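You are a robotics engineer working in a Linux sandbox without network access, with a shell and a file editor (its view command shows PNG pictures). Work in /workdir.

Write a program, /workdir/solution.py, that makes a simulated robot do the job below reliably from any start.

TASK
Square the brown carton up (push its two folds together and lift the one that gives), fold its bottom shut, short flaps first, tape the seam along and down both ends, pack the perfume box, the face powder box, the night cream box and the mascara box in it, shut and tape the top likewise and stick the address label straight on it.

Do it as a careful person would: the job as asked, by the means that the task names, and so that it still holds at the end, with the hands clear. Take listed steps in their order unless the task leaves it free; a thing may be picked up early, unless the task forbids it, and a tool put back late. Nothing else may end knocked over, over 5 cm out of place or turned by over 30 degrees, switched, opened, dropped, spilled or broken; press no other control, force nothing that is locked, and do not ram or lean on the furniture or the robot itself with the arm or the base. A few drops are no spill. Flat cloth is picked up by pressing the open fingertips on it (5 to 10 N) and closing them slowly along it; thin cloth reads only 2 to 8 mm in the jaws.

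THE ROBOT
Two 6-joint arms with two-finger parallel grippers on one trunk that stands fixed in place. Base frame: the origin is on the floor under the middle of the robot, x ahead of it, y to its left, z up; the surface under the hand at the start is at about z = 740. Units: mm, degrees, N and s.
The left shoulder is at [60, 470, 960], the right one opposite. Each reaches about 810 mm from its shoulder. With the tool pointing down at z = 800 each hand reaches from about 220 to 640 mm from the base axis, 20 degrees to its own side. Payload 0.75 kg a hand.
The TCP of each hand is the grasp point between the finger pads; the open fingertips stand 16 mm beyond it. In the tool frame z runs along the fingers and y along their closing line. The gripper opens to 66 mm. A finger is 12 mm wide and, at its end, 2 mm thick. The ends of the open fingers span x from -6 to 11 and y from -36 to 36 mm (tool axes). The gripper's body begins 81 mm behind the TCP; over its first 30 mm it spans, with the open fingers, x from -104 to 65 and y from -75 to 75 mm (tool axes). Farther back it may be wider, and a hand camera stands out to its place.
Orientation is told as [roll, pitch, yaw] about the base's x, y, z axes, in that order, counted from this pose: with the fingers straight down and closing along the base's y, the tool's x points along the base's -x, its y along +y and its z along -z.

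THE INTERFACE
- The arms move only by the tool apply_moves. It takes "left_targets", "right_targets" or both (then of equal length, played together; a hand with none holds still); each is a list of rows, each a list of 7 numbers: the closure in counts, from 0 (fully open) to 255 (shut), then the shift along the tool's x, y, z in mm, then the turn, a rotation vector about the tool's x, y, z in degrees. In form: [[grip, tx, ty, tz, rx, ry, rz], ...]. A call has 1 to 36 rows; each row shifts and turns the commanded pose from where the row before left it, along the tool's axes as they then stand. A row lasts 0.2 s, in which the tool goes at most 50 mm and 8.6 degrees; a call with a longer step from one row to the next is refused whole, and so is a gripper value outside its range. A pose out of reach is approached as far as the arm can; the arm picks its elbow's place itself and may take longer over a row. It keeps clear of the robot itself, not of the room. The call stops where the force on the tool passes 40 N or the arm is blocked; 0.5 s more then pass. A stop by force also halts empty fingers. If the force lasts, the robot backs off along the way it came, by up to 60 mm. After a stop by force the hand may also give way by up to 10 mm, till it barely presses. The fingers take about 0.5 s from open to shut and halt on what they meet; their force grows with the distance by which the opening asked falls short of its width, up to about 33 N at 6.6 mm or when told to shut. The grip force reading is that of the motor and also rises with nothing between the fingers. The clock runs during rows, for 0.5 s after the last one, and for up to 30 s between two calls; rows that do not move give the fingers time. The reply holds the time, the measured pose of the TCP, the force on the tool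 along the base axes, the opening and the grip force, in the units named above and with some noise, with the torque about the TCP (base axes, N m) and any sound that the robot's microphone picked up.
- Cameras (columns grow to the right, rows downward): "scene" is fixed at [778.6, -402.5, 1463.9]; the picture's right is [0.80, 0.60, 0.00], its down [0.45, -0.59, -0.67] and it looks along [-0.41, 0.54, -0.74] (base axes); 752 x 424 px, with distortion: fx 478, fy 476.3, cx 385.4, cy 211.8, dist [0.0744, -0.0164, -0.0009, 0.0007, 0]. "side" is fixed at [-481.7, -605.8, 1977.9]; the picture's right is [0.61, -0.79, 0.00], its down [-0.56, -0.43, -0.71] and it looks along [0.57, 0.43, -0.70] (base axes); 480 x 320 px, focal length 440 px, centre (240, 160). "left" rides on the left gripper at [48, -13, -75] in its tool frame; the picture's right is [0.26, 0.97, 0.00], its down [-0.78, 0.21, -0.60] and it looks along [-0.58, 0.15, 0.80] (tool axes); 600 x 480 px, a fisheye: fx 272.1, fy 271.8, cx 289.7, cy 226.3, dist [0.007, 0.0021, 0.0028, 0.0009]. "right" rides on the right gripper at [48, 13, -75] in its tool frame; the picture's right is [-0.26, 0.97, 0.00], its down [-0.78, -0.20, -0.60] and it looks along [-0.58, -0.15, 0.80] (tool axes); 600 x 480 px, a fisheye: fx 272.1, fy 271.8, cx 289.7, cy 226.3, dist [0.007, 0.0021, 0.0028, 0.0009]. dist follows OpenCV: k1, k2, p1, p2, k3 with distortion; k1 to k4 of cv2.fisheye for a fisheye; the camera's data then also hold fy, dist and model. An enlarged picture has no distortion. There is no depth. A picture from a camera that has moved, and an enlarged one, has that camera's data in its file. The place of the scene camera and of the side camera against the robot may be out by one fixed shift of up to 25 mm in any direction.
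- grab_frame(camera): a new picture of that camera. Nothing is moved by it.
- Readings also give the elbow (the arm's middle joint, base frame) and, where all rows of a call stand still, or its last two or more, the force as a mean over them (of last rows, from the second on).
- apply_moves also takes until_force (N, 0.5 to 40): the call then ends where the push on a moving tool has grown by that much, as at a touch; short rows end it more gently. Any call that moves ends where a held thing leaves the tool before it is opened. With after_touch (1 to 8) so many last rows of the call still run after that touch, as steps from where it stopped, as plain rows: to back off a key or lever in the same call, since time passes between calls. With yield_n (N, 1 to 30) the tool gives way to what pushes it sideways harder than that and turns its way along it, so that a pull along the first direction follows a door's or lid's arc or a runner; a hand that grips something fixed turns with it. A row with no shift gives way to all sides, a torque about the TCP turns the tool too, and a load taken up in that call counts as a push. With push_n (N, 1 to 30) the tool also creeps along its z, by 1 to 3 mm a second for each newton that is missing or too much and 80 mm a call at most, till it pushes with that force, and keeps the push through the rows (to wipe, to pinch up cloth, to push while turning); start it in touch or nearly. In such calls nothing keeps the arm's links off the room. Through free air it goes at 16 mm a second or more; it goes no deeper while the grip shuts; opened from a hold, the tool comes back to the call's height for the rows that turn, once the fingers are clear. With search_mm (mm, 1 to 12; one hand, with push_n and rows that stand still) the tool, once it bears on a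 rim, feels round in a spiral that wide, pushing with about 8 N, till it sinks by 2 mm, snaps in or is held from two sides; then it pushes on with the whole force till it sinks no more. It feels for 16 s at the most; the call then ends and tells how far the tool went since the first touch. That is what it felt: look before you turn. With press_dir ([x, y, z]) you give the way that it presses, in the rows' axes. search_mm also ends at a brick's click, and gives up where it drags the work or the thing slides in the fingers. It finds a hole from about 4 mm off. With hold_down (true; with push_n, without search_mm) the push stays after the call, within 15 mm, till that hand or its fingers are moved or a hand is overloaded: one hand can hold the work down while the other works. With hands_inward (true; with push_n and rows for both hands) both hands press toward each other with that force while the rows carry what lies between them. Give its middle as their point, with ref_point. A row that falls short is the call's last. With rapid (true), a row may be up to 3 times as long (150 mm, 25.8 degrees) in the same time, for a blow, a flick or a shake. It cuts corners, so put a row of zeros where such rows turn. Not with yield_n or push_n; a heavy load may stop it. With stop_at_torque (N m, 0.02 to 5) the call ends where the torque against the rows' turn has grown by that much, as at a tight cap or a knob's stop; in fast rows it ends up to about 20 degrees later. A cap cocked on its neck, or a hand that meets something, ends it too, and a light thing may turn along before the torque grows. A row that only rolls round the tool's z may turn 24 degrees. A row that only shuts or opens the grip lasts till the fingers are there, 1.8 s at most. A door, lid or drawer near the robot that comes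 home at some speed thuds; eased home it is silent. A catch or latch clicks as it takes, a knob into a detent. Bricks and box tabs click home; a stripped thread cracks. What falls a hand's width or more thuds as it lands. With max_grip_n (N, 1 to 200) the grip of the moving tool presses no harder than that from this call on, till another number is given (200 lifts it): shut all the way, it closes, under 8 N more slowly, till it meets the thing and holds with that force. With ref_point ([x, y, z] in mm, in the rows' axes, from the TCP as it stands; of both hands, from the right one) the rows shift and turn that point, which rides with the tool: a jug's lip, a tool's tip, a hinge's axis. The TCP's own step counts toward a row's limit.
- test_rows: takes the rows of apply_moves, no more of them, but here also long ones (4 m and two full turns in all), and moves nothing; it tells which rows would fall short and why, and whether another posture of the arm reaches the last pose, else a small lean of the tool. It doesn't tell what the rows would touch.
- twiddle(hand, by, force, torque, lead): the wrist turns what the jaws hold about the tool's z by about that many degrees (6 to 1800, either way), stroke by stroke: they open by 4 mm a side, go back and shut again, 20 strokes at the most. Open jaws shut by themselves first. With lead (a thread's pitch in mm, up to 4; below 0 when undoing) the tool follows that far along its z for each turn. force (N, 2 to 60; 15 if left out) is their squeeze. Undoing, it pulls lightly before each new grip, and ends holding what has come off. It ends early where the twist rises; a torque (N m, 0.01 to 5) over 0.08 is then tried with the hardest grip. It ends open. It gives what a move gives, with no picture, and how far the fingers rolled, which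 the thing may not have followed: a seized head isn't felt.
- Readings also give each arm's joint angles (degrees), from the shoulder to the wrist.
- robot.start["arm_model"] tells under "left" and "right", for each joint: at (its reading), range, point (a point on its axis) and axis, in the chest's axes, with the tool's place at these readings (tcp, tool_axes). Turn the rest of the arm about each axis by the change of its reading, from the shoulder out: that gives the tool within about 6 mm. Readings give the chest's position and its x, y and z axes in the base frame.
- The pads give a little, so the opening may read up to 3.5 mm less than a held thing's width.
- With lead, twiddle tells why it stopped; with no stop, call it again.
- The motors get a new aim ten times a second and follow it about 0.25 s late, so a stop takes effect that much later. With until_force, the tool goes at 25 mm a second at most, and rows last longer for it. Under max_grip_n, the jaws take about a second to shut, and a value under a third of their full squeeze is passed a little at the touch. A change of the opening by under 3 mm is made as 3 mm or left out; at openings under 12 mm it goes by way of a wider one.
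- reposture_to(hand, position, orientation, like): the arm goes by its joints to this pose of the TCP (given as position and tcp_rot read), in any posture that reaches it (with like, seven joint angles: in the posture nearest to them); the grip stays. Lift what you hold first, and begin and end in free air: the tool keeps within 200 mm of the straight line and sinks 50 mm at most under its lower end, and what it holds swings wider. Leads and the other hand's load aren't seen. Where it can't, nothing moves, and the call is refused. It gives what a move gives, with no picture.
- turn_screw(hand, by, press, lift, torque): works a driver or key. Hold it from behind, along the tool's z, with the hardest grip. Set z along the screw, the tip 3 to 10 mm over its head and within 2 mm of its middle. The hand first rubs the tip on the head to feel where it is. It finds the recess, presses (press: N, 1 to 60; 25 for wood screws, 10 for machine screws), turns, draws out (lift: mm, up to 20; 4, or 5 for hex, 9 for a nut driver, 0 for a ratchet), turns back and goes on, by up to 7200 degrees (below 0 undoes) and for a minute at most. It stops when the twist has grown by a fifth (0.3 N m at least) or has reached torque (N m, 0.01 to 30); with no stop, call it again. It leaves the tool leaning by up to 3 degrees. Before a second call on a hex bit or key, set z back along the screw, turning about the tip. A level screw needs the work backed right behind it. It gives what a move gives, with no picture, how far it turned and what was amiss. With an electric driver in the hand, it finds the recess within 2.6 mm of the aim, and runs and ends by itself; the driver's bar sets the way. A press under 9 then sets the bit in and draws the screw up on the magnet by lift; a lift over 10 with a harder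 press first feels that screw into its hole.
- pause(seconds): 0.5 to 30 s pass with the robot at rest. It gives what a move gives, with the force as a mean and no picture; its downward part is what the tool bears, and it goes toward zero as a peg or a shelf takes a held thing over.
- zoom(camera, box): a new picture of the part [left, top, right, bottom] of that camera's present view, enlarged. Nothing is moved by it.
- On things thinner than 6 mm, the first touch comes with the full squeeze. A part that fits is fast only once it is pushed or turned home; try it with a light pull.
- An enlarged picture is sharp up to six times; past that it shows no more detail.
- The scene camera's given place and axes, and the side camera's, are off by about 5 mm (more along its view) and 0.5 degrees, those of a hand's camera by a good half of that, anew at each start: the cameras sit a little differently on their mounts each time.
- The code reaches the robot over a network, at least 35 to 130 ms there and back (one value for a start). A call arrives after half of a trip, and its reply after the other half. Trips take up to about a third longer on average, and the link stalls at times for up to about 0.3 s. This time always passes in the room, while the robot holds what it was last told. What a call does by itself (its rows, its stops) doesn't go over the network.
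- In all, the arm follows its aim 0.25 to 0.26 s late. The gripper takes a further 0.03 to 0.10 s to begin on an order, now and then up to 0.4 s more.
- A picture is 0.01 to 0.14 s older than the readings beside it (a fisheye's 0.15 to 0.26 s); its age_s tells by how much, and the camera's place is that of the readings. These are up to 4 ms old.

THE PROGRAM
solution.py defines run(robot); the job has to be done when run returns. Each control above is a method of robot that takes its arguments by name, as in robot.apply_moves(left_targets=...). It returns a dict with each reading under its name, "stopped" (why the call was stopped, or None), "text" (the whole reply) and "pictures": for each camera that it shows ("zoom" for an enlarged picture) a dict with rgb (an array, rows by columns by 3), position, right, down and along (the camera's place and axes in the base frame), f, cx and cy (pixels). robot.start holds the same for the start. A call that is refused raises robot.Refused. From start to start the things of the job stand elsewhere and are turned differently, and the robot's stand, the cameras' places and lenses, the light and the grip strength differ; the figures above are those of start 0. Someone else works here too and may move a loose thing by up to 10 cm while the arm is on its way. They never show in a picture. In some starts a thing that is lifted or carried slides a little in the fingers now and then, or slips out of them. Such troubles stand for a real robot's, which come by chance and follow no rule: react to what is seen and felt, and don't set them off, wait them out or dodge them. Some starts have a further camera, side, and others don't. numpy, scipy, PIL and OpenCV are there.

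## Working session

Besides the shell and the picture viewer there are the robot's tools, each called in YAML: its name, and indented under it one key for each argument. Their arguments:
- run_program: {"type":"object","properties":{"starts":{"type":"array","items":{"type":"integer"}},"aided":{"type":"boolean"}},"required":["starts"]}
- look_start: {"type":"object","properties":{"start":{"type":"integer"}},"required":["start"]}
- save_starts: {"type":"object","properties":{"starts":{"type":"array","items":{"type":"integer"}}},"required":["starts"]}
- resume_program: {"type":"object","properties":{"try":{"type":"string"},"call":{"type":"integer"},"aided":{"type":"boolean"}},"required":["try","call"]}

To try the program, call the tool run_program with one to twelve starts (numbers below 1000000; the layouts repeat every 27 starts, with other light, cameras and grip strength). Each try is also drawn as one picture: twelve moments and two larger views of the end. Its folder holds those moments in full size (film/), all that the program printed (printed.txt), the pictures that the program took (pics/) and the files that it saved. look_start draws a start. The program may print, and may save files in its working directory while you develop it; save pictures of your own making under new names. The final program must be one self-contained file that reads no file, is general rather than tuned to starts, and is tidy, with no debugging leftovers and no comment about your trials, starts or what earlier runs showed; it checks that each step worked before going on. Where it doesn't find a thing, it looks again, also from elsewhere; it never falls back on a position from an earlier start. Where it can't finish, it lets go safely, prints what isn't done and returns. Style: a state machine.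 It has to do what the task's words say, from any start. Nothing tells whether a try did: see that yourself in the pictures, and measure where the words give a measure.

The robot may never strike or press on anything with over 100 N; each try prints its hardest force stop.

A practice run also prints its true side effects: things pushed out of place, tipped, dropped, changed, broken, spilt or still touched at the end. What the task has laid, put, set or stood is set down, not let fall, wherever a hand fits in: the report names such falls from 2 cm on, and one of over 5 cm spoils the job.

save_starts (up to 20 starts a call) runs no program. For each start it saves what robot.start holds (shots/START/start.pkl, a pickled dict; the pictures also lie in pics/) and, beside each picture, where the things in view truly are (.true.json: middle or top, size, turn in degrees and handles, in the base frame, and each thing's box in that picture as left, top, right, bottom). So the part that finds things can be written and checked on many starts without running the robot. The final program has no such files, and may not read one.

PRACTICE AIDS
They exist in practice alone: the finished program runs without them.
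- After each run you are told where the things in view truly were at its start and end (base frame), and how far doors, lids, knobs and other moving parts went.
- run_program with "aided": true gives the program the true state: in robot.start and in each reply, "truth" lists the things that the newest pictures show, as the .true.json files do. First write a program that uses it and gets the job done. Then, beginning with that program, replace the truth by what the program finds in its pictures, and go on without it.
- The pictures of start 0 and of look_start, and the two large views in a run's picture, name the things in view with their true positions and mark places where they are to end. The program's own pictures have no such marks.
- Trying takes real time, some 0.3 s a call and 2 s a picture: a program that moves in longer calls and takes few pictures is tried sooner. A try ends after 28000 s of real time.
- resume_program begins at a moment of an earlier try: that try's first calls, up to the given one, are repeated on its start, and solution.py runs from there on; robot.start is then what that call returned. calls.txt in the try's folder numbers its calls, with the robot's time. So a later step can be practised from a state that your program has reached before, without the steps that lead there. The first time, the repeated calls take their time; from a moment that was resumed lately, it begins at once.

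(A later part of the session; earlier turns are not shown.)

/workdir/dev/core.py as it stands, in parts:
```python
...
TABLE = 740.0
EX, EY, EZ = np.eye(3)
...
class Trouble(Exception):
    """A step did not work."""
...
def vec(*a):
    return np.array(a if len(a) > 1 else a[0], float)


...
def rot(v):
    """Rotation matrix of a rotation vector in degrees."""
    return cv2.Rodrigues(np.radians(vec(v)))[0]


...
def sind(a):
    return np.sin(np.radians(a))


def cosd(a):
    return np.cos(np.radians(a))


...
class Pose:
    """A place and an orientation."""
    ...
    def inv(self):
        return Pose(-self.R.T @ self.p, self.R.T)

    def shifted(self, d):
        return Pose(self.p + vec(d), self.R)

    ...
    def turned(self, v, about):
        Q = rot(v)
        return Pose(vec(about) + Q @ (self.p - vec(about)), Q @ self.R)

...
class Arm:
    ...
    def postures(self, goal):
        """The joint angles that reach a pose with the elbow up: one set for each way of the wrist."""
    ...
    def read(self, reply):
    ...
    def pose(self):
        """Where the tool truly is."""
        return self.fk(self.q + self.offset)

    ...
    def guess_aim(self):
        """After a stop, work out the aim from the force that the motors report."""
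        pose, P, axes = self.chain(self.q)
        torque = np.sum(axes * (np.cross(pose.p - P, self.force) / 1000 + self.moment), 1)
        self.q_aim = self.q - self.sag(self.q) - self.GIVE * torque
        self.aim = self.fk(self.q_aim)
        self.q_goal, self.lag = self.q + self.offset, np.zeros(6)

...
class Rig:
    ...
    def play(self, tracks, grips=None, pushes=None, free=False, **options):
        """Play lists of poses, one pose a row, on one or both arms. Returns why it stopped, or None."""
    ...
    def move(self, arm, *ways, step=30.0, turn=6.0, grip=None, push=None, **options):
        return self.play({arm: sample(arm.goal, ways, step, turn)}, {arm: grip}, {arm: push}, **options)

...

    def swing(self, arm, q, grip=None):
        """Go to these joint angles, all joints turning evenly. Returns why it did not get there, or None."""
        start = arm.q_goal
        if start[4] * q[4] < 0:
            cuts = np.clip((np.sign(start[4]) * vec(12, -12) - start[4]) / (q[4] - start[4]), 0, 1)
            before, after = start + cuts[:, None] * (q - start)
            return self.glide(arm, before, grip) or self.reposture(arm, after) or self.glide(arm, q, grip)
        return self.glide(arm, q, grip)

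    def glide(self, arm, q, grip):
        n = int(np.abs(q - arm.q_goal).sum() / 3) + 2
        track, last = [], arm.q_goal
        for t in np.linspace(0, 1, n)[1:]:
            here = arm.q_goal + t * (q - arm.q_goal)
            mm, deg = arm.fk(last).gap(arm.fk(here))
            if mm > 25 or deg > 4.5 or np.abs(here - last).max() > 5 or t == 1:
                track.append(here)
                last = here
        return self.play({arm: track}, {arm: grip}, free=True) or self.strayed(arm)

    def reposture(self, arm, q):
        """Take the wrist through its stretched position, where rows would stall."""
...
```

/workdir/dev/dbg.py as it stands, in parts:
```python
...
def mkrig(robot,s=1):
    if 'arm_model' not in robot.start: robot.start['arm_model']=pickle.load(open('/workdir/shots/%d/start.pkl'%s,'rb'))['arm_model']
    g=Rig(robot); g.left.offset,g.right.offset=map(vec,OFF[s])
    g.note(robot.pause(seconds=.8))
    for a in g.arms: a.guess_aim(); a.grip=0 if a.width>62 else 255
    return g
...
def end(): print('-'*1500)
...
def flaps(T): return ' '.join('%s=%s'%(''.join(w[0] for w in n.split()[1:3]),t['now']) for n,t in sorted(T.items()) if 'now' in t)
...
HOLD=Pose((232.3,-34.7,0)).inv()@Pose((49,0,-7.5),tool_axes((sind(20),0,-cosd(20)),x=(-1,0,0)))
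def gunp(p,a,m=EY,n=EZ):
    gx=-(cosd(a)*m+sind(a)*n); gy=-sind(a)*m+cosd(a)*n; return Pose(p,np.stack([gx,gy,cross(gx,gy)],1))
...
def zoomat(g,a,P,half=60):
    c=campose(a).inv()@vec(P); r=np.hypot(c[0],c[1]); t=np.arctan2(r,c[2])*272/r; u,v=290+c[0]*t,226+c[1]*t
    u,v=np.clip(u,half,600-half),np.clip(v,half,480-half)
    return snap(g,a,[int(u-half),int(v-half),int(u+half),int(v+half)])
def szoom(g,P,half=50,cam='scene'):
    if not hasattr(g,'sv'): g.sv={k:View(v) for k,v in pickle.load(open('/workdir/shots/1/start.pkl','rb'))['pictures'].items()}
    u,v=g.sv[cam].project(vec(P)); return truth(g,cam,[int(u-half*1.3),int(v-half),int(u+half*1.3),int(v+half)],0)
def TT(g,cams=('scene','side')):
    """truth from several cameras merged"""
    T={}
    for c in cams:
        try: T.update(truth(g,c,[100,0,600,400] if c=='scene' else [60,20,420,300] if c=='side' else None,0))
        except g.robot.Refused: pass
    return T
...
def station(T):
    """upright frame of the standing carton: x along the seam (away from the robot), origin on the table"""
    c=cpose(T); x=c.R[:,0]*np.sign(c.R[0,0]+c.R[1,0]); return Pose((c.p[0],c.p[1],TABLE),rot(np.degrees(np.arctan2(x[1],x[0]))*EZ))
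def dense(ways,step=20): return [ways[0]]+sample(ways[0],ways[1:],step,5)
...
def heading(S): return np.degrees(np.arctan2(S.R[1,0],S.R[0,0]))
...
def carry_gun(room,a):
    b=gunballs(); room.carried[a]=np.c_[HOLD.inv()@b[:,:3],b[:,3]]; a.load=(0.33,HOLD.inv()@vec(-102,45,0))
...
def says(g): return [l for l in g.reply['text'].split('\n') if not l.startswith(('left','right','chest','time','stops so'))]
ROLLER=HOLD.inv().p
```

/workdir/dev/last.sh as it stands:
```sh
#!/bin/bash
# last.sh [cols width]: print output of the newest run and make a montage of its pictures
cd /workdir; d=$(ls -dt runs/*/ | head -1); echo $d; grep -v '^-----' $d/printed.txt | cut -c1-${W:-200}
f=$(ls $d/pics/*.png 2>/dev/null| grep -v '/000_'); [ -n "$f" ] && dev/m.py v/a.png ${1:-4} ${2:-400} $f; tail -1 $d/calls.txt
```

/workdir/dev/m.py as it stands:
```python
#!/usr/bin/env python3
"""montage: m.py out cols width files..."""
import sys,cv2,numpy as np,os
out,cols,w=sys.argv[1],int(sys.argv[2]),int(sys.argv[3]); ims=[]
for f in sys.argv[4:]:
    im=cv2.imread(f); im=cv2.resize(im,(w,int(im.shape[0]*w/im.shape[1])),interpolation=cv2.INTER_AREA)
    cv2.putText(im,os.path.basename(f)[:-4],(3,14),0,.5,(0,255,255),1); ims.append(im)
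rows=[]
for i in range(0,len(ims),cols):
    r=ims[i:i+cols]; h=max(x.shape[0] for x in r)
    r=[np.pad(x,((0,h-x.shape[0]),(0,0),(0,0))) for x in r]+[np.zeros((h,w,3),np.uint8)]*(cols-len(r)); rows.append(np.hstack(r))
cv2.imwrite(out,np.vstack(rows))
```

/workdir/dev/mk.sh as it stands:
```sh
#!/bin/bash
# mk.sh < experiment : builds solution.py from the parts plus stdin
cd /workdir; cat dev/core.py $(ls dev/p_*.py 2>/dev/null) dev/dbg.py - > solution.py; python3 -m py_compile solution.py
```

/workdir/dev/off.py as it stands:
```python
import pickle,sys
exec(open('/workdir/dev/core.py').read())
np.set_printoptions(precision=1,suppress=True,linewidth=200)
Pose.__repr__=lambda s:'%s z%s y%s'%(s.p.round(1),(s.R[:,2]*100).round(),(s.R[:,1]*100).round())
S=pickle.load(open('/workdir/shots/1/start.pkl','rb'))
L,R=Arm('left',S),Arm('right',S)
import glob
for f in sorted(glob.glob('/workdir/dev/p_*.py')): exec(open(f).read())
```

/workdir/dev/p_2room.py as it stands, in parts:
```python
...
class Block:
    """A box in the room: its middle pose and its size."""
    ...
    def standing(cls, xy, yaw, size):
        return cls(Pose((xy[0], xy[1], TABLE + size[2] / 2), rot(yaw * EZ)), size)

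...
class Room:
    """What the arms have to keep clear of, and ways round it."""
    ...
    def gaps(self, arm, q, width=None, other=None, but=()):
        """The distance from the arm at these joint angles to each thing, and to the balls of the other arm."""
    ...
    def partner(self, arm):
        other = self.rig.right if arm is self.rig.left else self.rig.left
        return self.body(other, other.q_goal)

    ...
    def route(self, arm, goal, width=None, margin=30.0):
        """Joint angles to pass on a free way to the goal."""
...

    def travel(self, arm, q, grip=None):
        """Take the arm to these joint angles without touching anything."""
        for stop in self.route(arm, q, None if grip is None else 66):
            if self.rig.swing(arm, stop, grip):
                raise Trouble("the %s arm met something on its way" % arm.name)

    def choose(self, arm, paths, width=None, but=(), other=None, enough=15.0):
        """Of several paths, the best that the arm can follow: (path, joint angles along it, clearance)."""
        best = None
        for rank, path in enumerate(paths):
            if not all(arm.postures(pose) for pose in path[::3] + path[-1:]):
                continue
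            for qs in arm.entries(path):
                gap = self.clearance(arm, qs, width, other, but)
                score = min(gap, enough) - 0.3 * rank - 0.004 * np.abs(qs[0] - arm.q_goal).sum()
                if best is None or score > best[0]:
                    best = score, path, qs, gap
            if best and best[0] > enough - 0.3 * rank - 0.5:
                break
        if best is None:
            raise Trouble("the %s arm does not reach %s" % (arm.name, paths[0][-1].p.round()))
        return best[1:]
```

View /workdir/v/a.png

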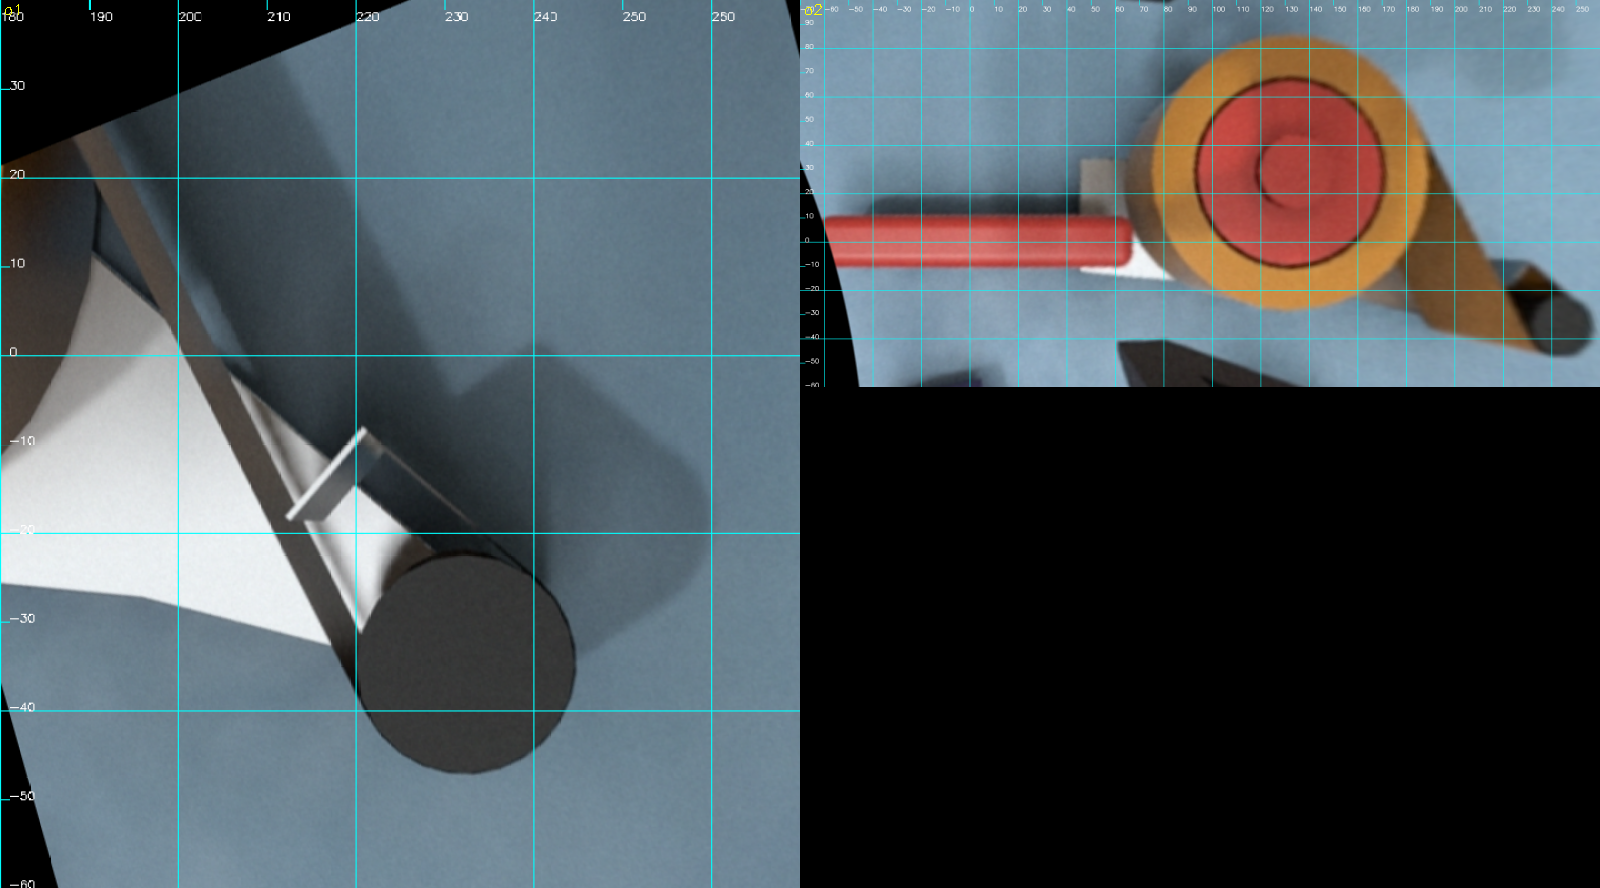

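```bash
cd /workdir; sed -n 220,236p runs/043_start1/calls.txt | tr '\n' ';'
cat >> dev/dbg.py <<'E'
def gunhold(g,T,tag=''):
    """true hold (TCP in the roller-centred frame) from truth; turn about the closing axis and shift only"""
    L=g.left; t=T['red tape gun']; P=L.pose.inv()@vec([t['handles'][0],t['centre']]); M=vec([(-232.3,34.7,0),(-139.3,52.7,0)])
    def H(x): return (HOLD.inv().turned(x[0]*EY,(0,0,0))).shifted((x[1],x[2],x[3]))
    x=least_squares(lambda x:(H(x)@M-P).ravel(),np.zeros(4)); print(tag,'slip',x.x,'res',x.fun)
    return H(x.x).inv()
E
dev/mk.sh <<'E'
def run(robot):
    g=mkrig(robot); L,R=g.arms; room=Room(g); carry_gun(room,L); L.guess_aim()
    T=TT(g); gunhold(g,T,'start'); zoomat(g,L,L.pose@ROLLER,100); S=station(T); room.blocks['carton']=Block.standing(S.p,heading(S),(208,148,170))
    W=lambda s,z,a,H=HOLD: S@gunp((s,0,z),a,EX)@H
    w=[W(-150,116,125),W(-116,116,125),W(-116,166,125),W(-104,178,75),W(60,178,70),W(104,178,50),W(116,111,45)]
    path,qs,gap=room.choose(L,[dense(w)],but=('carton',)); print(qs[0],gap)
    for q in room.route(L,qs[0]):
        print(g.swing(L,q),q); gunhold(g,TT(g,('scene',)))
    g.move(L,L.goal,free=True); H=gunhold(g,TT(g)); zoomat(g,L,L.pose@ROLLER,100); RC=H.inv().p
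    g.move(L,W(-135,116,125,H),step=8,free=True)
    def rep(t): print(t,S.inv()@(L.pose@RC),S.R.T@L.force,says(g)); szoom(g,S@vec(-90,0,140),45); 
    g.move(L,W(-116,116,125,H),W(-116,116,125,H),step=5,push=(S.R@(7,0,0),RC)); rep('wall')
    g.move(L,W(-116,160,125,H),step=5,push=(S.R@(7,0,0),RC)); rep('up'); zoomat(g,L,L.pose@ROLLER,60)
    T=TT(g); gunhold(g,T); print(flaps(T))
    end()
E
```

```text
220 371.8 s pause;221 371.9 s zoom;222 372.0 s zoom;223 373.5 s apply_moves;224 376.2 s apply_moves;225 378.2 s apply_moves;226 383.0 s apply_moves;227 384.3 s reposture_to;228 386.1 s apply_moves;229 388.1 s apply_moves;230 388.9 s apply_moves;231 389.7 s apply_moves;232 389.8 s zoom;233 389.9 s zoom;234 391.6 s apply_moves;235 391.7 s zoom;236 394.5 s apply_moves;
```

resume_program:
  try: "040_start1"
  call: 219
  aided: true

```text
start 1: the program crashed; ended at 372 s after 4 calls; force stops 0; side effects: pc carton back bottom is still touched; pc carton front bottom is still touched; pc gun is still touched; picture: runs/044_start1/film.png
truly, at the start (base frame, mm): perfume box middle [323.0, 280.0, 757.0], turned 13.0 degrees; brown carton inside top [355.0, 105.0, 813.0], turned -90.0 degrees; face powder box middle [459.0, -317.0, 752.0], turned -10.0 degrees; night cream box middle [473.0, 291.0, 758.0], turned 164.0 degrees; mascara box middle [359.0, -225.0, 751.0], turned 175.0 degrees; address label middle [513.0, -240.0, 815.0], turned -90.0 degrees; brown carton left bottom flap middle [318.0, 135.0, 748.0], turned to 0.0 degrees (shut 90.0, open 0.0); brown carton front bottom flap middle [314.0, 105.0, 742.0], turned to 0.0 degrees (shut 90.0, open 0.0); brown carton left wall middle [395.0, 135.0, 748.0], turned to 2.0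 degrees (shut 90.0, open 0.0); brown carton back bottom flap middle [314.0, -35.0, 751.0], turned to 0.0 degrees (shut 90.0, open 0.0); brown carton right bottom flap middle [318.0, -65.0, 744.0], turned to -0.0 degrees (shut 90.0, open 0.0); brown carton left top flap middle [472.0, 135.0, 748.0], turned to 0.0 degrees (shut 90.0, open 0.0); brown carton front top flap middle [476.0, 105.0, 742.0], turned to 0.0 degrees (shut 90.0, open 0.0); brown carton back wall middle [395.0, -35.0, 751.0], turned to 178.0 degrees (shut 90.0, open 0.0); brown carton right wall middle [395.0, -65.0, 744.0], turned to 2.0 degrees (shut 90.0, open 0.0); brown carton back top flap middle [476.0, -35.0, 751.0], turned to 0.0 degrees (shut 90.0, open 0.0)
truly, at the end (base frame, mm): brown carton middle [404.0, 109.0, 856.0], turned -158.0 degrees; perfume box middle [323.0, 280.0, 757.0], turned 13.0 degrees; brown carton inside top [430.0, 42.0, 896.0], turned -158.0 degrees; face powder box middle [459.0, -317.0, 752.0], turned -10.0 degrees; mascara box middle [359.0, -225.0, 751.0], turned 175.0 degrees; address label middle [513.0, -240.0, 815.0], turned -90.0 degrees; brown carton left bottom flap middle [491.0, 66.0, 898.0], turned to 90.0 degrees (shut 90.0, open 0.0); brown carton back bottom flap middle [442.0, 8.0, 902.0], turned to 90.3 degrees (shut 90.0, open 0.0); red tape gun middle [483.0, 333.0, 966.0], turned 3.0 degrees; brown carton front bottom flap middle [417.0, 75.0, 902.0], turned to 90.3 degrees (shut 90.0, open 0.0); brown carton left wall middle [524.0, 79.0, 856.0], turned to 89.4 degrees (shut 90.0, open 0.0); brown carton back wall middle [455.0, -25.0, 856.0], turned to 90.6 degrees (shut 90.0, open 0.0); brown carton right bottom flap middle [368.0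, 17.0, 898.0], turned to 90.0 degrees (shut 90.0, open 0.0); brown carton left top flap middle [525.0, 79.0, 779.0], turned to -1.2 degrees (shut 90.0, open 0.0); brown carton back top flap middle [455.0, -25.0, 775.0], turned to 1.3 degrees (shut 90.0, open 0.0); brown carton right wall middle [335.0, 4.0, 856.0], turned to 89.4 degrees (shut 90.0, open 0.0)
truly, parts that move: brown carton left bottom flap turns from 90 (shut) to 0 (open) degrees: 0 at the start, 0 to 90 on the way, 90 at the end; brown carton front bottom flap turns from 90 (shut) to 0 (open) degrees: 0 at the start, 0 to 90.3 on the way, 90.3 at the end; brown carton left wall turns from 90 (shut) to 0 (open) degrees: 2 at the start, 2 to 89.4 on the way, 89.4 at the end; brown carton back bottom flap turns from 90 (shut) to 0 (open) degrees: 0 at the start, 0 to 90.3 on the way, 90.3 at the end; brown carton right bottom flap turns from 90 (shut) to 0 (open) degrees: -0 at the start, -0 to 90 on the way, 90 at the end; brown carton left top flap turns from 90 (shut) to 0 (open) degrees: 0 at the start, -1.2 to 0 on the way, -1.2 at the end; brown carton front top flap turns from 90 (shut) to 0 (open) degrees: 0 at the start, 0 to 0 on the way, 0 at the end; brown carton back wall turns from 90 (shut) to 0 (open) degrees: 178 at the start, 90.5 to 178 on the way, 90.6 at the end
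start slip [ 2.   0.3 -2.6  1.5] res [-0.5 -0.8  0.2  0.5  0.8 -0.2]
Traceback (most recent call last):
  File "solution.py", line 662, in run
    path,qs,gap=room.choose(L,[dense(w)],but=('carton',)); print(qs[0],gap)
                ~~~~~~~~~~~^^^^^^^^^^^^^^^^^^^^^^^^^^^^^^
  File "solution.py", line 546, in choose
    raise Trouble("the %s arm does not reach %s" % (arm.name, paths[0][-1].p.round()))
<run_path>.Trouble: the left arm does not reach [ 638.  115. 1005.]
```

```bash
cd /workdir; W=400 dev/last.sh 4 400
```

```text
runs/044_start1/
start slip [ 2.   0.3 -2.6  1.5] res [-0.5 -0.8  0.2  0.5  0.8 -0.2]
Traceback (most recent call last):
  File "solution.py", line 662, in run
    path,qs,gap=room.choose(L,[dense(w)],but=('carton',)); print(qs[0],gap)
                ~~~~~~~~~~~^^^^^^^^^^^^^^^^^^^^^^^^^^^^^^
  File "solution.py", line 546, in choose
    raise Trouble("the %s arm does not reach %s" % (arm.name, paths[0][-1].p.round()))
<run_path>.Trouble: the left arm does not reach [ 638.  115. 1005.]
223 372.1 s zoom
```

View /workdir/v/a.png

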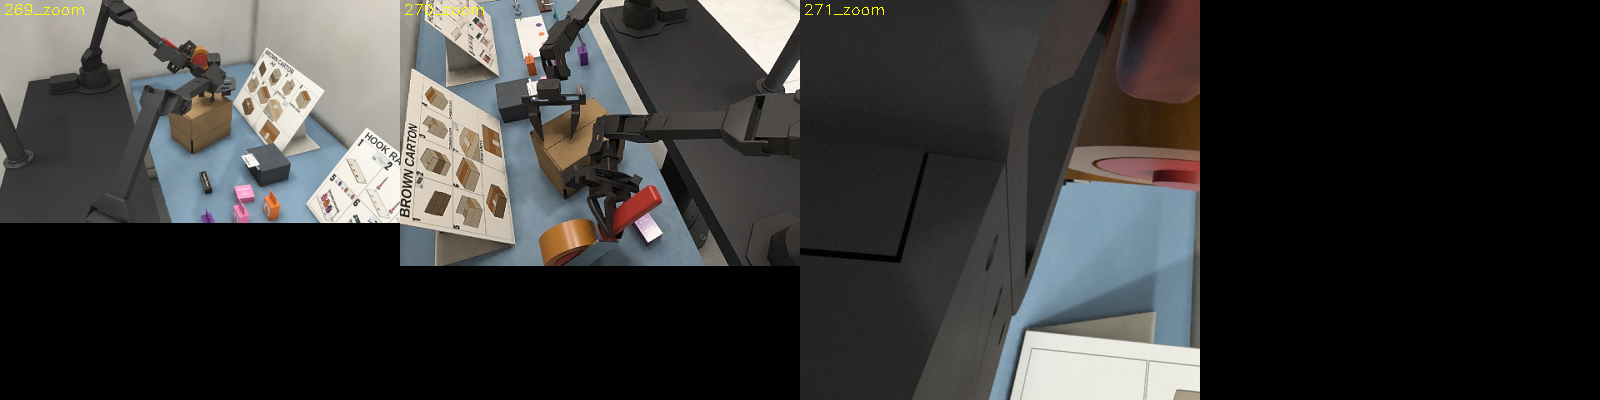

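```bash
cd /workdir; cat > dev/t.py <<'E'
exec(open('/workdir/dev/off.py').read())
exec(open('/workdir/dev/dbg.py').read())
S=Pose((430,41,TABLE),rot(21.4*EZ))
W=lambda s,z,a,H=HOLD: S@gunp((s,0,z),a,EX)@H
for a in (68,90,105,125,140,160,180):
    print(a,W(-116,116,a),[q.round() for q in L.postures(W(-116,116,a))],[q.round() for q in L.postures(W(-116,166,a))][:1])
for s,z,a in ((-104,178,100),(-104,178,75),(0,178,70),(104,178,50),(116,111,45),(116,111,60)): print(s,z,a,[q.round() for q in L.postures(W(s,z,a))])
E
python3 dev/t.py
```

```text
68 [ 358.7    5.  1039. ] z[ 22. -92. -32.] y[-86. -34.  37.] [array([ 48.,  11., 108., 104.,  28.,  88.]), array([ 48.,  11., 108., -76., -28., -92.])] [array([ 48.,   7., 102.,  87.,  27., 107.])]
90 [ 292.4  -21.  1039.3] z[ 34. -87. -34.] y[-93. -36.   0.] [array([ 63.,   6., 112., 146.,  10.,  31.]), array([  63.,    6.,  112.,  -34.,  -10., -149.])] [array([ 63.,   2., 107.,  82.,   6.,  96.])]
105 [ 249.4  -37.8 1024.1] z[ 43. -84. -33.] y[-90. -35. -26.] [array([  73.,    8.,  114., -143.,   15.,  -49.]), array([ 73.,   8., 114.,  37., -15., 131.])] [array([  73.,    4.,  109., -109.,   10.,  -84.])]
125 [200.4 -57.  986.2] z[ 53. -80. -28.] y[-76. -30. -57.] [array([  84.,   15.,  114., -126.,   34.,  -77.]), array([ 84.,  15., 114.,  54., -34., 103.])] [array([  84.,   10.,  111., -113.,   29.,  -92.])]
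140 [173.2 -67.7 947.2] z[ 59. -78. -22.] y[-60. -23. -77.] [array([  91.,   24.,  113., -125.,   46.,  -87.]), array([ 91.,  24., 113.,  55., -46.,  93.])] [array([  91.,   17.,  111., -117.,   42.,  -97.])]
160 [153.3 -75.5 886.1] z[ 64. -76. -12.] y[-32. -12. -94.] [array([  95.,   38.,  109., -126.,   61.,  -98.]), array([ 95.,  38., 109.,  54., -61.,  82.])] [array([  95.,   30.,  110., -123.,   57., -104.])]
180 [154.1 -75.2 821.3] z[ 66. -75.  -0.] y[  -0.   -0. -100.] [array([  96.,   52.,  103., -130.,   74., -108.]), array([ 96.,  52., 103.,  50., -74.,  72.])] [array([  96.,   44.,  107., -129.,   71., -112.])]
-104 178 100 [array([  68.,    2.,  107.,  -75.,    3., -115.]), array([ 68.,   2., 107., 105.,  -3.,  65.])]
-104 178 75 [array([ 51.,   5., 102.,  79.,  23., 110.]), array([  51.,    5.,  102., -101.,  -23.,  -70.])]
0 178 70 [array([ 34.,  15.,  88.,  76.,  40., 113.]), array([  34.,   15.,   88., -104.,  -40.,  -67.])]
104 178 50 [array([ 18.,  45.,  44.,  73.,  65., 140.]), array([  18.,   45.,   44., -107.,  -65.,  -40.])]
116 111 45 [array([ 16.,  55.,  41.,  77.,  66., 137.]), array([  16.,   55.,   41., -103.,  -66.,  -43.])]
116 111 60 [array([ 20.,  41.,  62.,  77.,  57., 118.]), array([  20.,   41.,   62., -103.,  -57.,  -62.])]
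```

```bash
cd /workdir; dev/mk.sh <<'E'
def run(robot):
    g=mkrig(robot); L,R=g.arms; room=Room(g); carry_gun(room,L); L.guess_aim()
    T=TT(g); gunhold(g,T,'start'); S=station(T); room.blocks['carton']=Block.standing(S.p,heading(S),(208,148,170))
    W=lambda s,z,a,H=HOLD: S@gunp((s,0,z),a,EX)@H; A=135
    w=[W(-150,116,A),W(-116,116,A),W(-116,166,A)]
    path,qs,gap=room.choose(L,[dense(w)],but=('carton',)); print(qs[0],gap,room.gaps(L,qs[0],None,room.partner(L)))
    for q in room.route(L,qs[0]):
        print(g.swing(L,q),q,says(g)); gunhold(g,TT(g,('scene',)))
    g.move(L,L.goal,free=True); H=gunhold(g,TT(g)); RC=H.inv().p
    g.move(L,W(-135,116,A,H),step=8,free=True)
    def rep(t): print(t,S.inv()@(L.pose@RC),S.R.T@L.force,says(g)); szoom(g,S@vec(-90,0,140),45); 
    g.move(L,W(-116,116,A,H),W(-116,116,A,H),step=5,push=(S.R@(7,0,0),RC)); rep('wall')
    g.move(L,W(-116,160,A,H),step=5,push=(S.R@(7,0,0),RC)); rep('up')
    T=TT(g); gunhold(g,T); print(flaps(T))
    end()
E
```

```text
(no output)
```

resume_program:
  try: "040_start1"
  call: 219
  aided: true

```text
start 1: the program ran to its end; ended at 395 s after 21 calls; force stops 0; side effects: pc carton back bottom is still touched; pc carton front bottom is still touched; pc gun is still touched; picture: runs/045_start1/film.png
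truly, at the start (base frame, mm): perfume box middle [323.0, 280.0, 757.0], turned 13.0 degrees; brown carton inside top [355.0, 105.0, 813.0], turned -90.0 degrees; face powder box middle [459.0, -317.0, 752.0], turned -10.0 degrees; night cream box middle [473.0, 291.0, 758.0], turned 164.0 degrees; mascara box middle [359.0, -225.0, 751.0], turned 175.0 degrees; address label middle [513.0, -240.0, 815.0], turned -90.0 degrees; brown carton left bottom flap middle [318.0, 135.0, 748.0], turned to 0.0 degrees (shut 90.0, open 0.0); brown carton front bottom flap middle [314.0, 105.0, 742.0], turned to 0.0 degrees (shut 90.0, open 0.0); brown carton left wall middle [395.0, 135.0, 748.0], turned to 2.0 degrees (shut 90.0, open 0.0); brown carton back bottom flap middle [314.0, -35.0, 751.0], turned to 0.0 degrees (shut 90.0, open 0.0); brown carton right bottom flap middle [318.0, -65.0, 744.0], turned to -0.0 degrees (shut 90.0, open 0.0); brown carton left top flap middle [472.0, 135.0, 748.0], turned to 0.0 degrees (shut 90.0, open 0.0); brown carton front top flap middle [476.0, 105.0, 742.0], turned to 0.0 degrees (shut 90.0, open 0.0); brown carton back wall middle [395.0, -35.0, 751.0], turned to 178.0 degrees (shut 90.0, open 0.0); brown carton right wall middle [395.0, -65.0, 744.0], turned to 2.0 degrees (shut 90.0, open 0.0); brown carton back top flap middle [476.0, -35.0, 751.0], turned to 0.0 degrees (shut 90.0, open 0.0)
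truly, at the end (base frame, mm): brown carton middle [404.0, 109.0, 856.0], turned -158.0 degrees; perfume box middle [323.0, 280.0, 757.0], turned 13.0 degrees; brown carton inside top [431.0, 42.0, 896.0], turned -158.0 degrees; face powder box middle [459.0, -317.0, 752.0], turned -10.0 degrees; night cream box middle [472.0, 292.0, 758.0], turned 163.0 degrees; mascara box middle [359.0, -225.0, 751.0], turned 175.0 degrees; address label middle [513.0, -240.0, 815.0], turned -90.0 degrees; brown carton left bottom flap middle [492.0, 66.0, 898.0], turned to 90.0 degrees (shut 90.0, open 0.0); brown carton back bottom flap middle [443.0, 8.0, 902.0], turned to 90.3 degrees (shut 90.0, open 0.0); red tape gun middle [200.0, -47.0, 959.0], turned 24.0 degrees; brown carton front bottom flap middle [417.0, 76.0, 902.0], turned to 90.3 degrees (shut 90.0, open 0.0); brown carton left wall middle [525.0, 79.0, 856.0], turned to 89.4 degrees (shut 90.0, open 0.0); brown carton back wall middle [456.0, -25.0, 856.0], turned to 90.6 degrees (shut 90.0, open 0.0); brown carton right bottom flap middle [369.0, 17.0, 898.0], turned to 90.0 degrees (shut 90.0, open 0.0); brown carton left top flap middle [526.0, 79.0, 779.0], turned to -1.2 degrees (shut 90.0, open 0.0); brown carton back top flap middle [456.0, -25.0, 775.0], turned to 1.3 degrees (shut 90.0, open 0.0)
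truly, parts that move: brown carton left bottom flap turns from 90 (shut) to 0 (open) degrees: 0 at the start, 0 to 90 on the way, 90 at the end; brown carton front bottom flap turns from 90 (shut) to 0 (open) degrees: 0 at the start, 0 to 90.3 on the way, 90.3 at the end; brown carton left wall turns from 90 (shut) to 0 (open) degrees: 2 at the start, 2 to 89.4 on the way, 89.4 at the end; brown carton back bottom flap turns from 90 (shut) to 0 (open) degrees: 0 at the start, 0 to 90.3 on the way, 90.3 at the end; brown carton right bottom flap turns from 90 (shut) to 0 (open) degrees: -0 at the start, -0 to 90 on the way, 90 at the end; brown carton left top flap turns from 90 (shut) to 0 (open) degrees: 0 at the start, -1.2 to 0 on the way, -1.2 at the end; brown carton front top flap turns from 90 (shut) to 0 (open) degrees: 0 at the start, 0 to 0 on the way, 0 at the end; brown carton back wall turns from 90 (shut) to 0 (open) degrees: 178 at the start, 90.5 to 178 on the way, 90.6 at the end
0.2]
[  93.6   22.6  110.4 -118.6   44.5  -88.3] -0.7382224694866864 {'table': np.float64(97.9328979989326), 'deck': np.float64(-0.7382224694866864), 'carton': np.float64(32.99989089760854), 'other arm': np.float64(126.35946620732238)}
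None [ 38.4   4.3  88.  -44.4  24.1   9. ] []
 slip [15.1 -1.   0.8  0.1] res [-0.3 -0.7  0.2  0.3  0.7 -0.2]
None [ 60.6   6.3  83.5 -35.   15.6 -19.7] []
 slip [15.4 -1.5  1.2  0.3] res [-0.2 -0.7  0.1  0.2  0.7 -0.1]
None [ 76.8   2.3  74.  -24.6  46.3 -32.2] []
 slip [15.4 -1.9  1.4  1. ] res [-0.1 -0.1  0.1  0.1  0.1 -0.1]
None [  93.6   22.6  110.4 -118.6   44.5  -88.3] []
 slip [14.8 -1.   0.2  1.8] res [-0.1 -0.6  0.1  0.1  0.6 -0.1]
 slip [13.7 -0.4 -0.8  2. ] res [ 0.1 -0.2 -0.  -0.1  0.2  0. ]
wall [-112.3    1.   119.5] [-7.9 -5.3 -5.8] ['heard: rip']
up [-108.     2.3  159.5] [-4.2 -1.4 -9. ] ['heard: rip']
 slip [12.9 -0.8 -1.8  1. ] res [ 0.4  3.1 -0.3 -0.4 -3.1  0.3]
bb=90.3 bt=1.3 bw=90.6 fb=90.3 lb=90.0 lt=-1.2 lw=89.4 rb=90.0 rw=89.4
------------------------------------------------------------------------------------------------------------------------------------------------------------------------------------------------------------------------------------------------------------------------------------------------------------------------------------------------------------------------------------------------------------------------------------------------------------------------------------------------------------------------------------------------------------------------------------------------------------------------------------------------------------------------------------------------------------------------------------------------------------------------------------------------------------------------------------------------------------------------------------------------------------------------------------------------------------------------------------------------------------------------------------------------------------------------------------------------------------------------------------------------------------------------------------------------------------------------------------------------------------------------------------------------------------------------------------------------------------------------------------------------------------------------------------------------------------------------------------------------------------------------------------------------------------
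```

```bash
cd /workdir; W=400 dev/last.sh 4 400; d=$(ls -dt runs/*/ | head -1); dev/m.py v/a.png 2 700 $(ls $d/pics/*.png | tail -4)
```

```text
runs/045_start1/
start slip [ 2.   0.3 -2.6  1.5] res [-0.5 -0.8  0.2  0.5  0.8 -0.2]
[  93.6   22.6  110.4 -118.6   44.5  -88.3] -0.7382224694866864 {'table': np.float64(97.9328979989326), 'deck': np.float64(-0.7382224694866864), 'carton': np.float64(32.99989089760854), 'other arm': np.float64(126.35946620732238)}
None [ 38.4   4.3  88.  -44.4  24.1   9. ] []
 slip [15.1 -1.   0.8  0.1] res [-0.3 -0.7  0.2  0.3  0.7 -0.2]
None [ 60.6   6.3  83.5 -35.   15.6 -19.7] []
 slip [15.4 -1.5  1.2  0.3] res [-0.2 -0.7  0.1  0.2  0.7 -0.1]
None [ 76.8   2.3  74.  -24.6  46.3 -32.2] []
 slip [15.4 -1.9  1.4  1. ] res [-0.1 -0.1  0.1  0.1  0.1 -0.1]
None [  93.6   22.6  110.4 -118.6   44.5  -88.3] []
 slip [14.8 -1.   0.2  1.8] res [-0.1 -0.6  0.1  0.1  0.6 -0.1]
 slip [13.7 -0.4 -0.8  2. ] res [ 0.1 -0.2 -0.  -0.1  0.2  0. ]
wall [-112.3    1.   119.5] [-7.9 -5.3 -5.8] ['heard: rip']
up [-108.     2.3  159.5] [-4.2 -1.4 -9. ] ['heard: rip']
 slip [12.9 -0.8 -1.8  1. ] res [ 0.4  3.1 -0.3 -0.4 -3.1  0.3]
bb=90.3 bt=1.3 bw=90.6 fb=90.3 lb=90.0 lt=-1.2 lw=89.4 rb=90.0 rw=89.4
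240 395.1 s zoom
```

View /workdir/v/a.png

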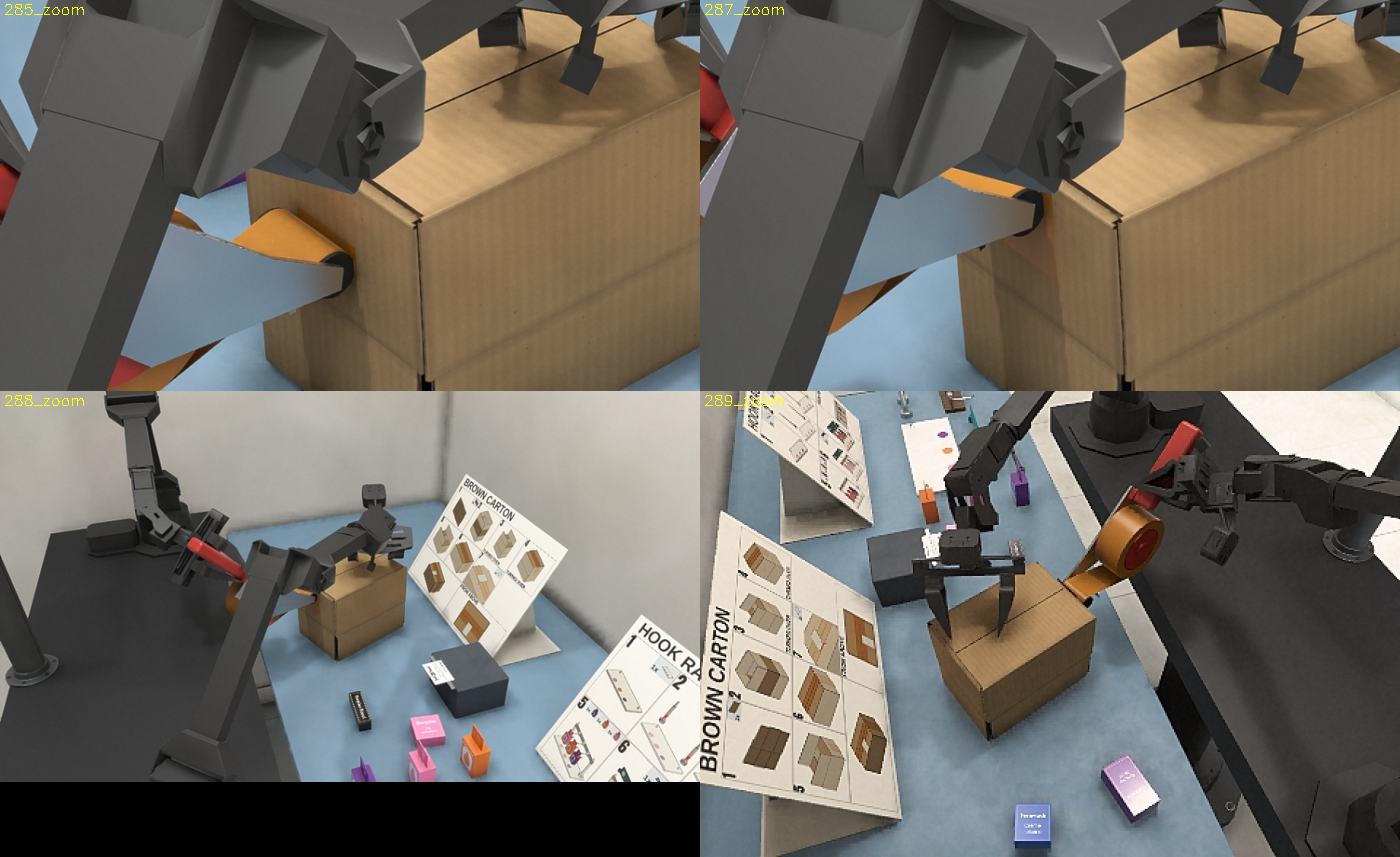

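```bash
cd /workdir
sed -n 220,240p runs/045_start1/calls.txt | tr '\n' ';'
dev/mk.sh <<'E'
def run(robot):
    g=mkrig(robot); L,R=g.arms; room=Room(g); L.guess_aim()
    T=TT(g); H=gunhold(g,T,'start'); globals()['HOLD']=H; carry_gun(room,L); L.guess_aim(); S=station(T); room.blocks['carton']=Block.standing(S.p,heading(S),(208,148,170))
    W=lambda s,z,a: S@gunp((s,0,z),a,EX)@H; A=70; RC=H.inv().p
    w=[W(-140,116,A),W(-116,116,A),W(-116,166,A),W(-104,178,75),W(0,178,70)]
    path,qs,gap=room.choose(L,[dense(w)],but=('carton',)); print(qs[0],qs[-1],gap,room.gaps(L,qs[0],None,room.partner(L)))
    room.travel(L,qs[0]); g.move(L,L.goal,free=True); gunhold(g,TT(g))
    def rep(t,pic=1):
        print(t,S.inv()@(L.pose@RC),S.R.T@L.force,says(g))
        if pic: szoom(g,S@vec(-90,0,140),45)
    g.move(L,W(-116,106,A),W(-116,106,A),step=5,push=(S.R@(1,0,0),RC)); rep('wall',0)
    for z,f in ((116,1),(126,2.5),(136,4),(146,6),(160,6)):
        g.move(L,W(-116,z,A),step=4,push=(S.R@(f,0,0),RC)); rep('up %s'%f,z>150)
    aa=np.linspace(0,90,9)
    g.play({L:[W(-104-12*cosd(a),166+12*sind(a),A) for a in aa]},pushes={L:[(S.R@(4*cosd(a),0,-5*sind(a)**3),RC) for a in aa]}); rep('over')
    g.move(L,W(-75,178,75),step=5,push=((0,0,-6),RC)); rep('top')
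    T=TT(g); gunhold(g,T); print(flaps(T))
    end()
E
```

```text
220 371.8 s pause;221 371.9 s zoom;222 372.0 s zoom;223 376.8 s apply_moves;224 376.9 s zoom;225 379.4 s apply_moves;226 379.5 s zoom;227 381.3 s apply_moves;228 381.4 s zoom;229 388.1 s apply_moves;230 388.2 s zoom;231 389.0 s apply_moves;232 389.1 s zoom;233 389.2 s zoom;234 390.5 s apply_moves;235 392.1 s apply_moves;236 392.2 s zoom;237 394.6 s apply_moves;238 394.7 s zoom;239 394.9 s zoom;240 395.1 s zoom;
```

resume_program:
  try: "045_start1"
  call: 226
  aided: true

```text
start 1: the program crashed; ended at 383 s after 4 calls; force stops 0; side effects: pc carton back bottom is still touched; pc carton front bottom is still touched; pc gun is still touched; picture: runs/046_start1/film.png
truly, at the start (base frame, mm): perfume box middle [323.0, 280.0, 757.0], turned 13.0 degrees; brown carton inside top [355.0, 105.0, 813.0], turned -90.0 degrees; face powder box middle [459.0, -317.0, 752.0], turned -10.0 degrees; night cream box middle [473.0, 291.0, 758.0], turned 164.0 degrees; mascara box middle [359.0, -225.0, 751.0], turned 175.0 degrees; address label middle [513.0, -240.0, 815.0], turned -90.0 degrees; brown carton left bottom flap middle [318.0, 135.0, 748.0], turned to 0.0 degrees (shut 90.0, open 0.0); brown carton front bottom flap middle [314.0, 105.0, 742.0], turned to 0.0 degrees (shut 90.0, open 0.0); brown carton left wall middle [395.0, 135.0, 748.0], turned to 2.0 degrees (shut 90.0, open 0.0); brown carton back bottom flap middle [314.0, -35.0, 751.0], turned to 0.0 degrees (shut 90.0, open 0.0); brown carton right bottom flap middle [318.0, -65.0, 744.0], turned to -0.0 degrees (shut 90.0, open 0.0); brown carton left top flap middle [472.0, 135.0, 748.0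], turned to 0.0 degrees (shut 90.0, open 0.0); brown carton front top flap middle [476.0, 105.0, 742.0], turned to 0.0 degrees (shut 90.0, open 0.0); brown carton back wall middle [395.0, -35.0, 751.0], turned to 178.0 degrees (shut 90.0, open 0.0); brown carton right wall middle [395.0, -65.0, 744.0], turned to 2.0 degrees (shut 90.0, open 0.0); brown carton back top flap middle [476.0, -35.0, 751.0], turned to 0.0 degrees (shut 90.0, open 0.0)
truly, at the end (base frame, mm): brown carton middle [404.0, 109.0, 856.0], turned -158.0 degrees; perfume box middle [323.0, 280.0, 757.0], turned 13.0 degrees; brown carton inside top [430.0, 42.0, 896.0], turned -158.0 degrees; face powder box middle [459.0, -317.0, 752.0], turned -10.0 degrees; night cream box middle [472.0, 292.0, 758.0], turned 163.0 degrees; mascara box middle [359.0, -225.0, 751.0], turned 175.0 degrees; address label middle [513.0, -240.0, 815.0], turned -90.0 degrees; brown carton left bottom flap middle [491.0, 66.0, 898.0], turned to 90.0 degrees (shut 90.0, open 0.0); brown carton back bottom flap middle [442.0, 8.0, 902.0], turned to 90.3 degrees (shut 90.0, open 0.0); red tape gun middle [264.0, -81.0, 1291.0], turned -115.0 degrees; brown carton front bottom flap middle [417.0, 75.0, 902.0], turned to 90.3 degrees (shut 90.0, open 0.0); brown carton left wall middle [524.0, 79.0, 856.0], turned to 89.4 degrees (shut 90.0, open 0.0); brown carton back wall middle [455.0, -25.0, 856.0], turned to 90.6 degrees (shut 90.0, open 0.0); brown carton right bottom flap middle [368.0, 17.0, 898.0], turned to 90.0 degrees (shut 90.0, open 0.0); brown carton left top flap middle [525.0, 79.0, 779.0], turned to -1.2 degrees (shut 90.0, open 0.0); brown carton back top flap middle [455.0, -25.0, 775.0], turned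 to 1.2 degrees (shut 90.0, open 0.0)
truly, parts that move: brown carton left bottom flap turns from 90 (shut) to 0 (open) degrees: 0 at the start, 0 to 90 on the way, 90 at the end; brown carton front bottom flap turns from 90 (shut) to 0 (open) degrees: 0 at the start, 0 to 90.3 on the way, 90.3 at the end; brown carton left wall turns from 90 (shut) to 0 (open) degrees: 2 at the start, 2 to 89.4 on the way, 89.4 at the end; brown carton back bottom flap turns from 90 (shut) to 0 (open) degrees: 0 at the start, 0 to 90.3 on the way, 90.3 at the end; brown carton right bottom flap turns from 90 (shut) to 0 (open) degrees: -0 at the start, -0 to 90 on the way, 90 at the end; brown carton left top flap turns from 90 (shut) to 0 (open) degrees: 0 at the start, -1.2 to 0 on the way, -1.2 at the end; brown carton front top flap turns from 90 (shut) to 0 (open) degrees: 0 at the start, 0 to 0 on the way, 0 at the end; brown carton back wall turns from 90 (shut) to 0 (open) degrees: 178 at the start, 90.5 to 178 on the way, 90.6 at the end
start slip [ 1.9  1.4  1.1 -0.3] res [-0.  -0.6  0.   0.   0.6 -0. ]
[ 52.3   8.8 108.8 -77.7 -23.1 -90.9] [  34.1   15.6   86.4 -107.6  -41.4  -63.5] 94.51458994542621 {'table': np.float64(103.00020212183472), 'deck': np.float64(94.51458994542621), 'carton': np.float64(23.000091843802153), 'other arm': np.float64(43.2004306090996)}
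Traceback (most recent call last):
  File "solution.py", line 663, in run
    room.travel(L,qs[0]); g.move(L,L.goal,free=True); gunhold(g,TT(g))
    ~~~~~~~~~~~^^^^^^^^^
  File "solution.py", line 530, in travel
    raise Trouble("the %s arm met something on its way" % arm.name)
<run_path>.Trouble: the left arm met something on its way
```

```bash
cd /workdir; W=400 dev/last.sh 4 400; d=$(ls -dt runs/*/ | head -1); dev/m.py v/a.png 3 520 $(ls $d/pics/*.png | tail -5)
```

```text
runs/046_start1/
start slip [ 1.9  1.4  1.1 -0.3] res [-0.  -0.6  0.   0.   0.6 -0. ]
[ 52.3   8.8 108.8 -77.7 -23.1 -90.9] [  34.1   15.6   86.4 -107.6  -41.4  -63.5] 94.51458994542621 {'table': np.float64(103.00020212183472), 'deck': np.float64(94.51458994542621), 'carton': np.float64(23.000091843802153), 'other arm': np.float64(43.2004306090996)}
Traceback (most recent call last):
  File "solution.py", line 663, in run
    room.travel(L,qs[0]); g.move(L,L.goal,free=True); gunhold(g,TT(g))
    ~~~~~~~~~~~^^^^^^^^^
  File "solution.py", line 530, in travel
    raise Trouble("the %s arm met something on its way" % arm.name)
<run_path>.Trouble: the left arm met something on its way
230 382.8 s apply_moves
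```

View /workdir/v/a.png

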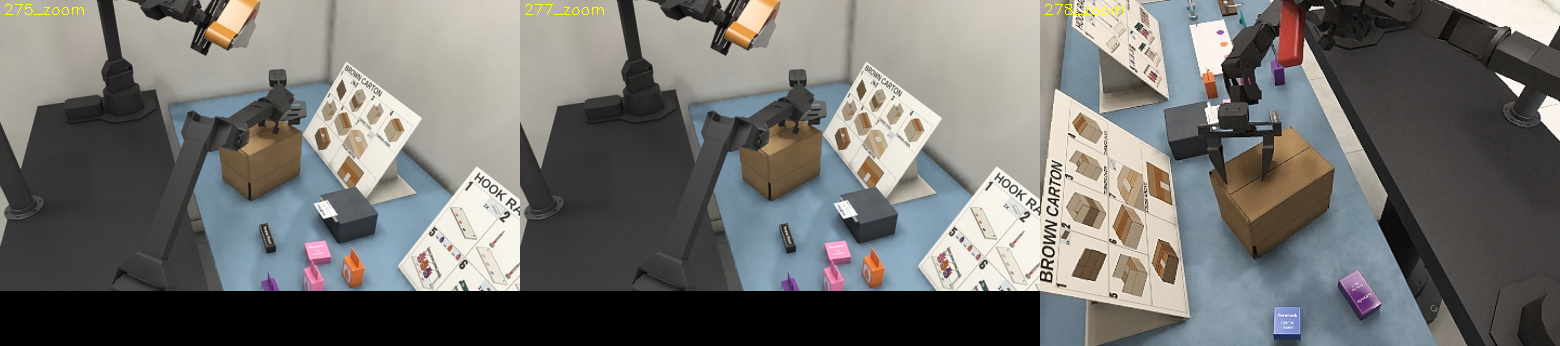

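```bash
cd /workdir; python3 - <<'E'
s=open('dev/core.py').read()
a=s.index('    def swing(self'); b=s.index('    def glide')
s=s[:a]+'''    def swing(self, arm, q, grip=None):
        """Go to these joint angles, all joints turning evenly. Returns why it did not get there, or None."""
        line = np.linspace(arm.q_goal, q, 41)
        stretched = np.flatnonzero(np.abs(line[:, 4]) < 25)
        if not len(stretched):
            return self.glide(arm, q, grip)
        first, last = line[stretched[[0, -1]]]
        why = self.glide(arm, first, grip)
        for stop in np.linspace(first, last, int(np.abs(last - first).max() / 60) + 2)[1:]:
            why = why or self.reposture(arm, stop)
        return why or self.glide(arm, q, grip)

'''+s[b:]
open('dev/core.py','w').write(s)
s=open('dev/p_2room.py').read()
a=s.index('    def travel(self'); b=s.index('    def choose')
s=s[:a]+'''    def travel(self, arm, q, grip=None):
        """Take the arm to these joint angles without touching anything."""
        for _ in range(3):
            why = None
            for stop in self.route(arm, q, None if grip is None else 66):
                why = why or self.rig.swing(arm, stop, grip)
            if not why:
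                return
            print("travel", arm.name, why, arm.q, stop)  # DEV
        raise Trouble("the %s arm did not get to its place: %s" % (arm.name, why))

'''+s[b:]
open('dev/p_2room.py','w').write(s)
E
awk '/^def run/{p=1} p' solution.py > /tmp/r.py; dev/mk.sh < /tmp/r.py
```

```text
(no output)
```

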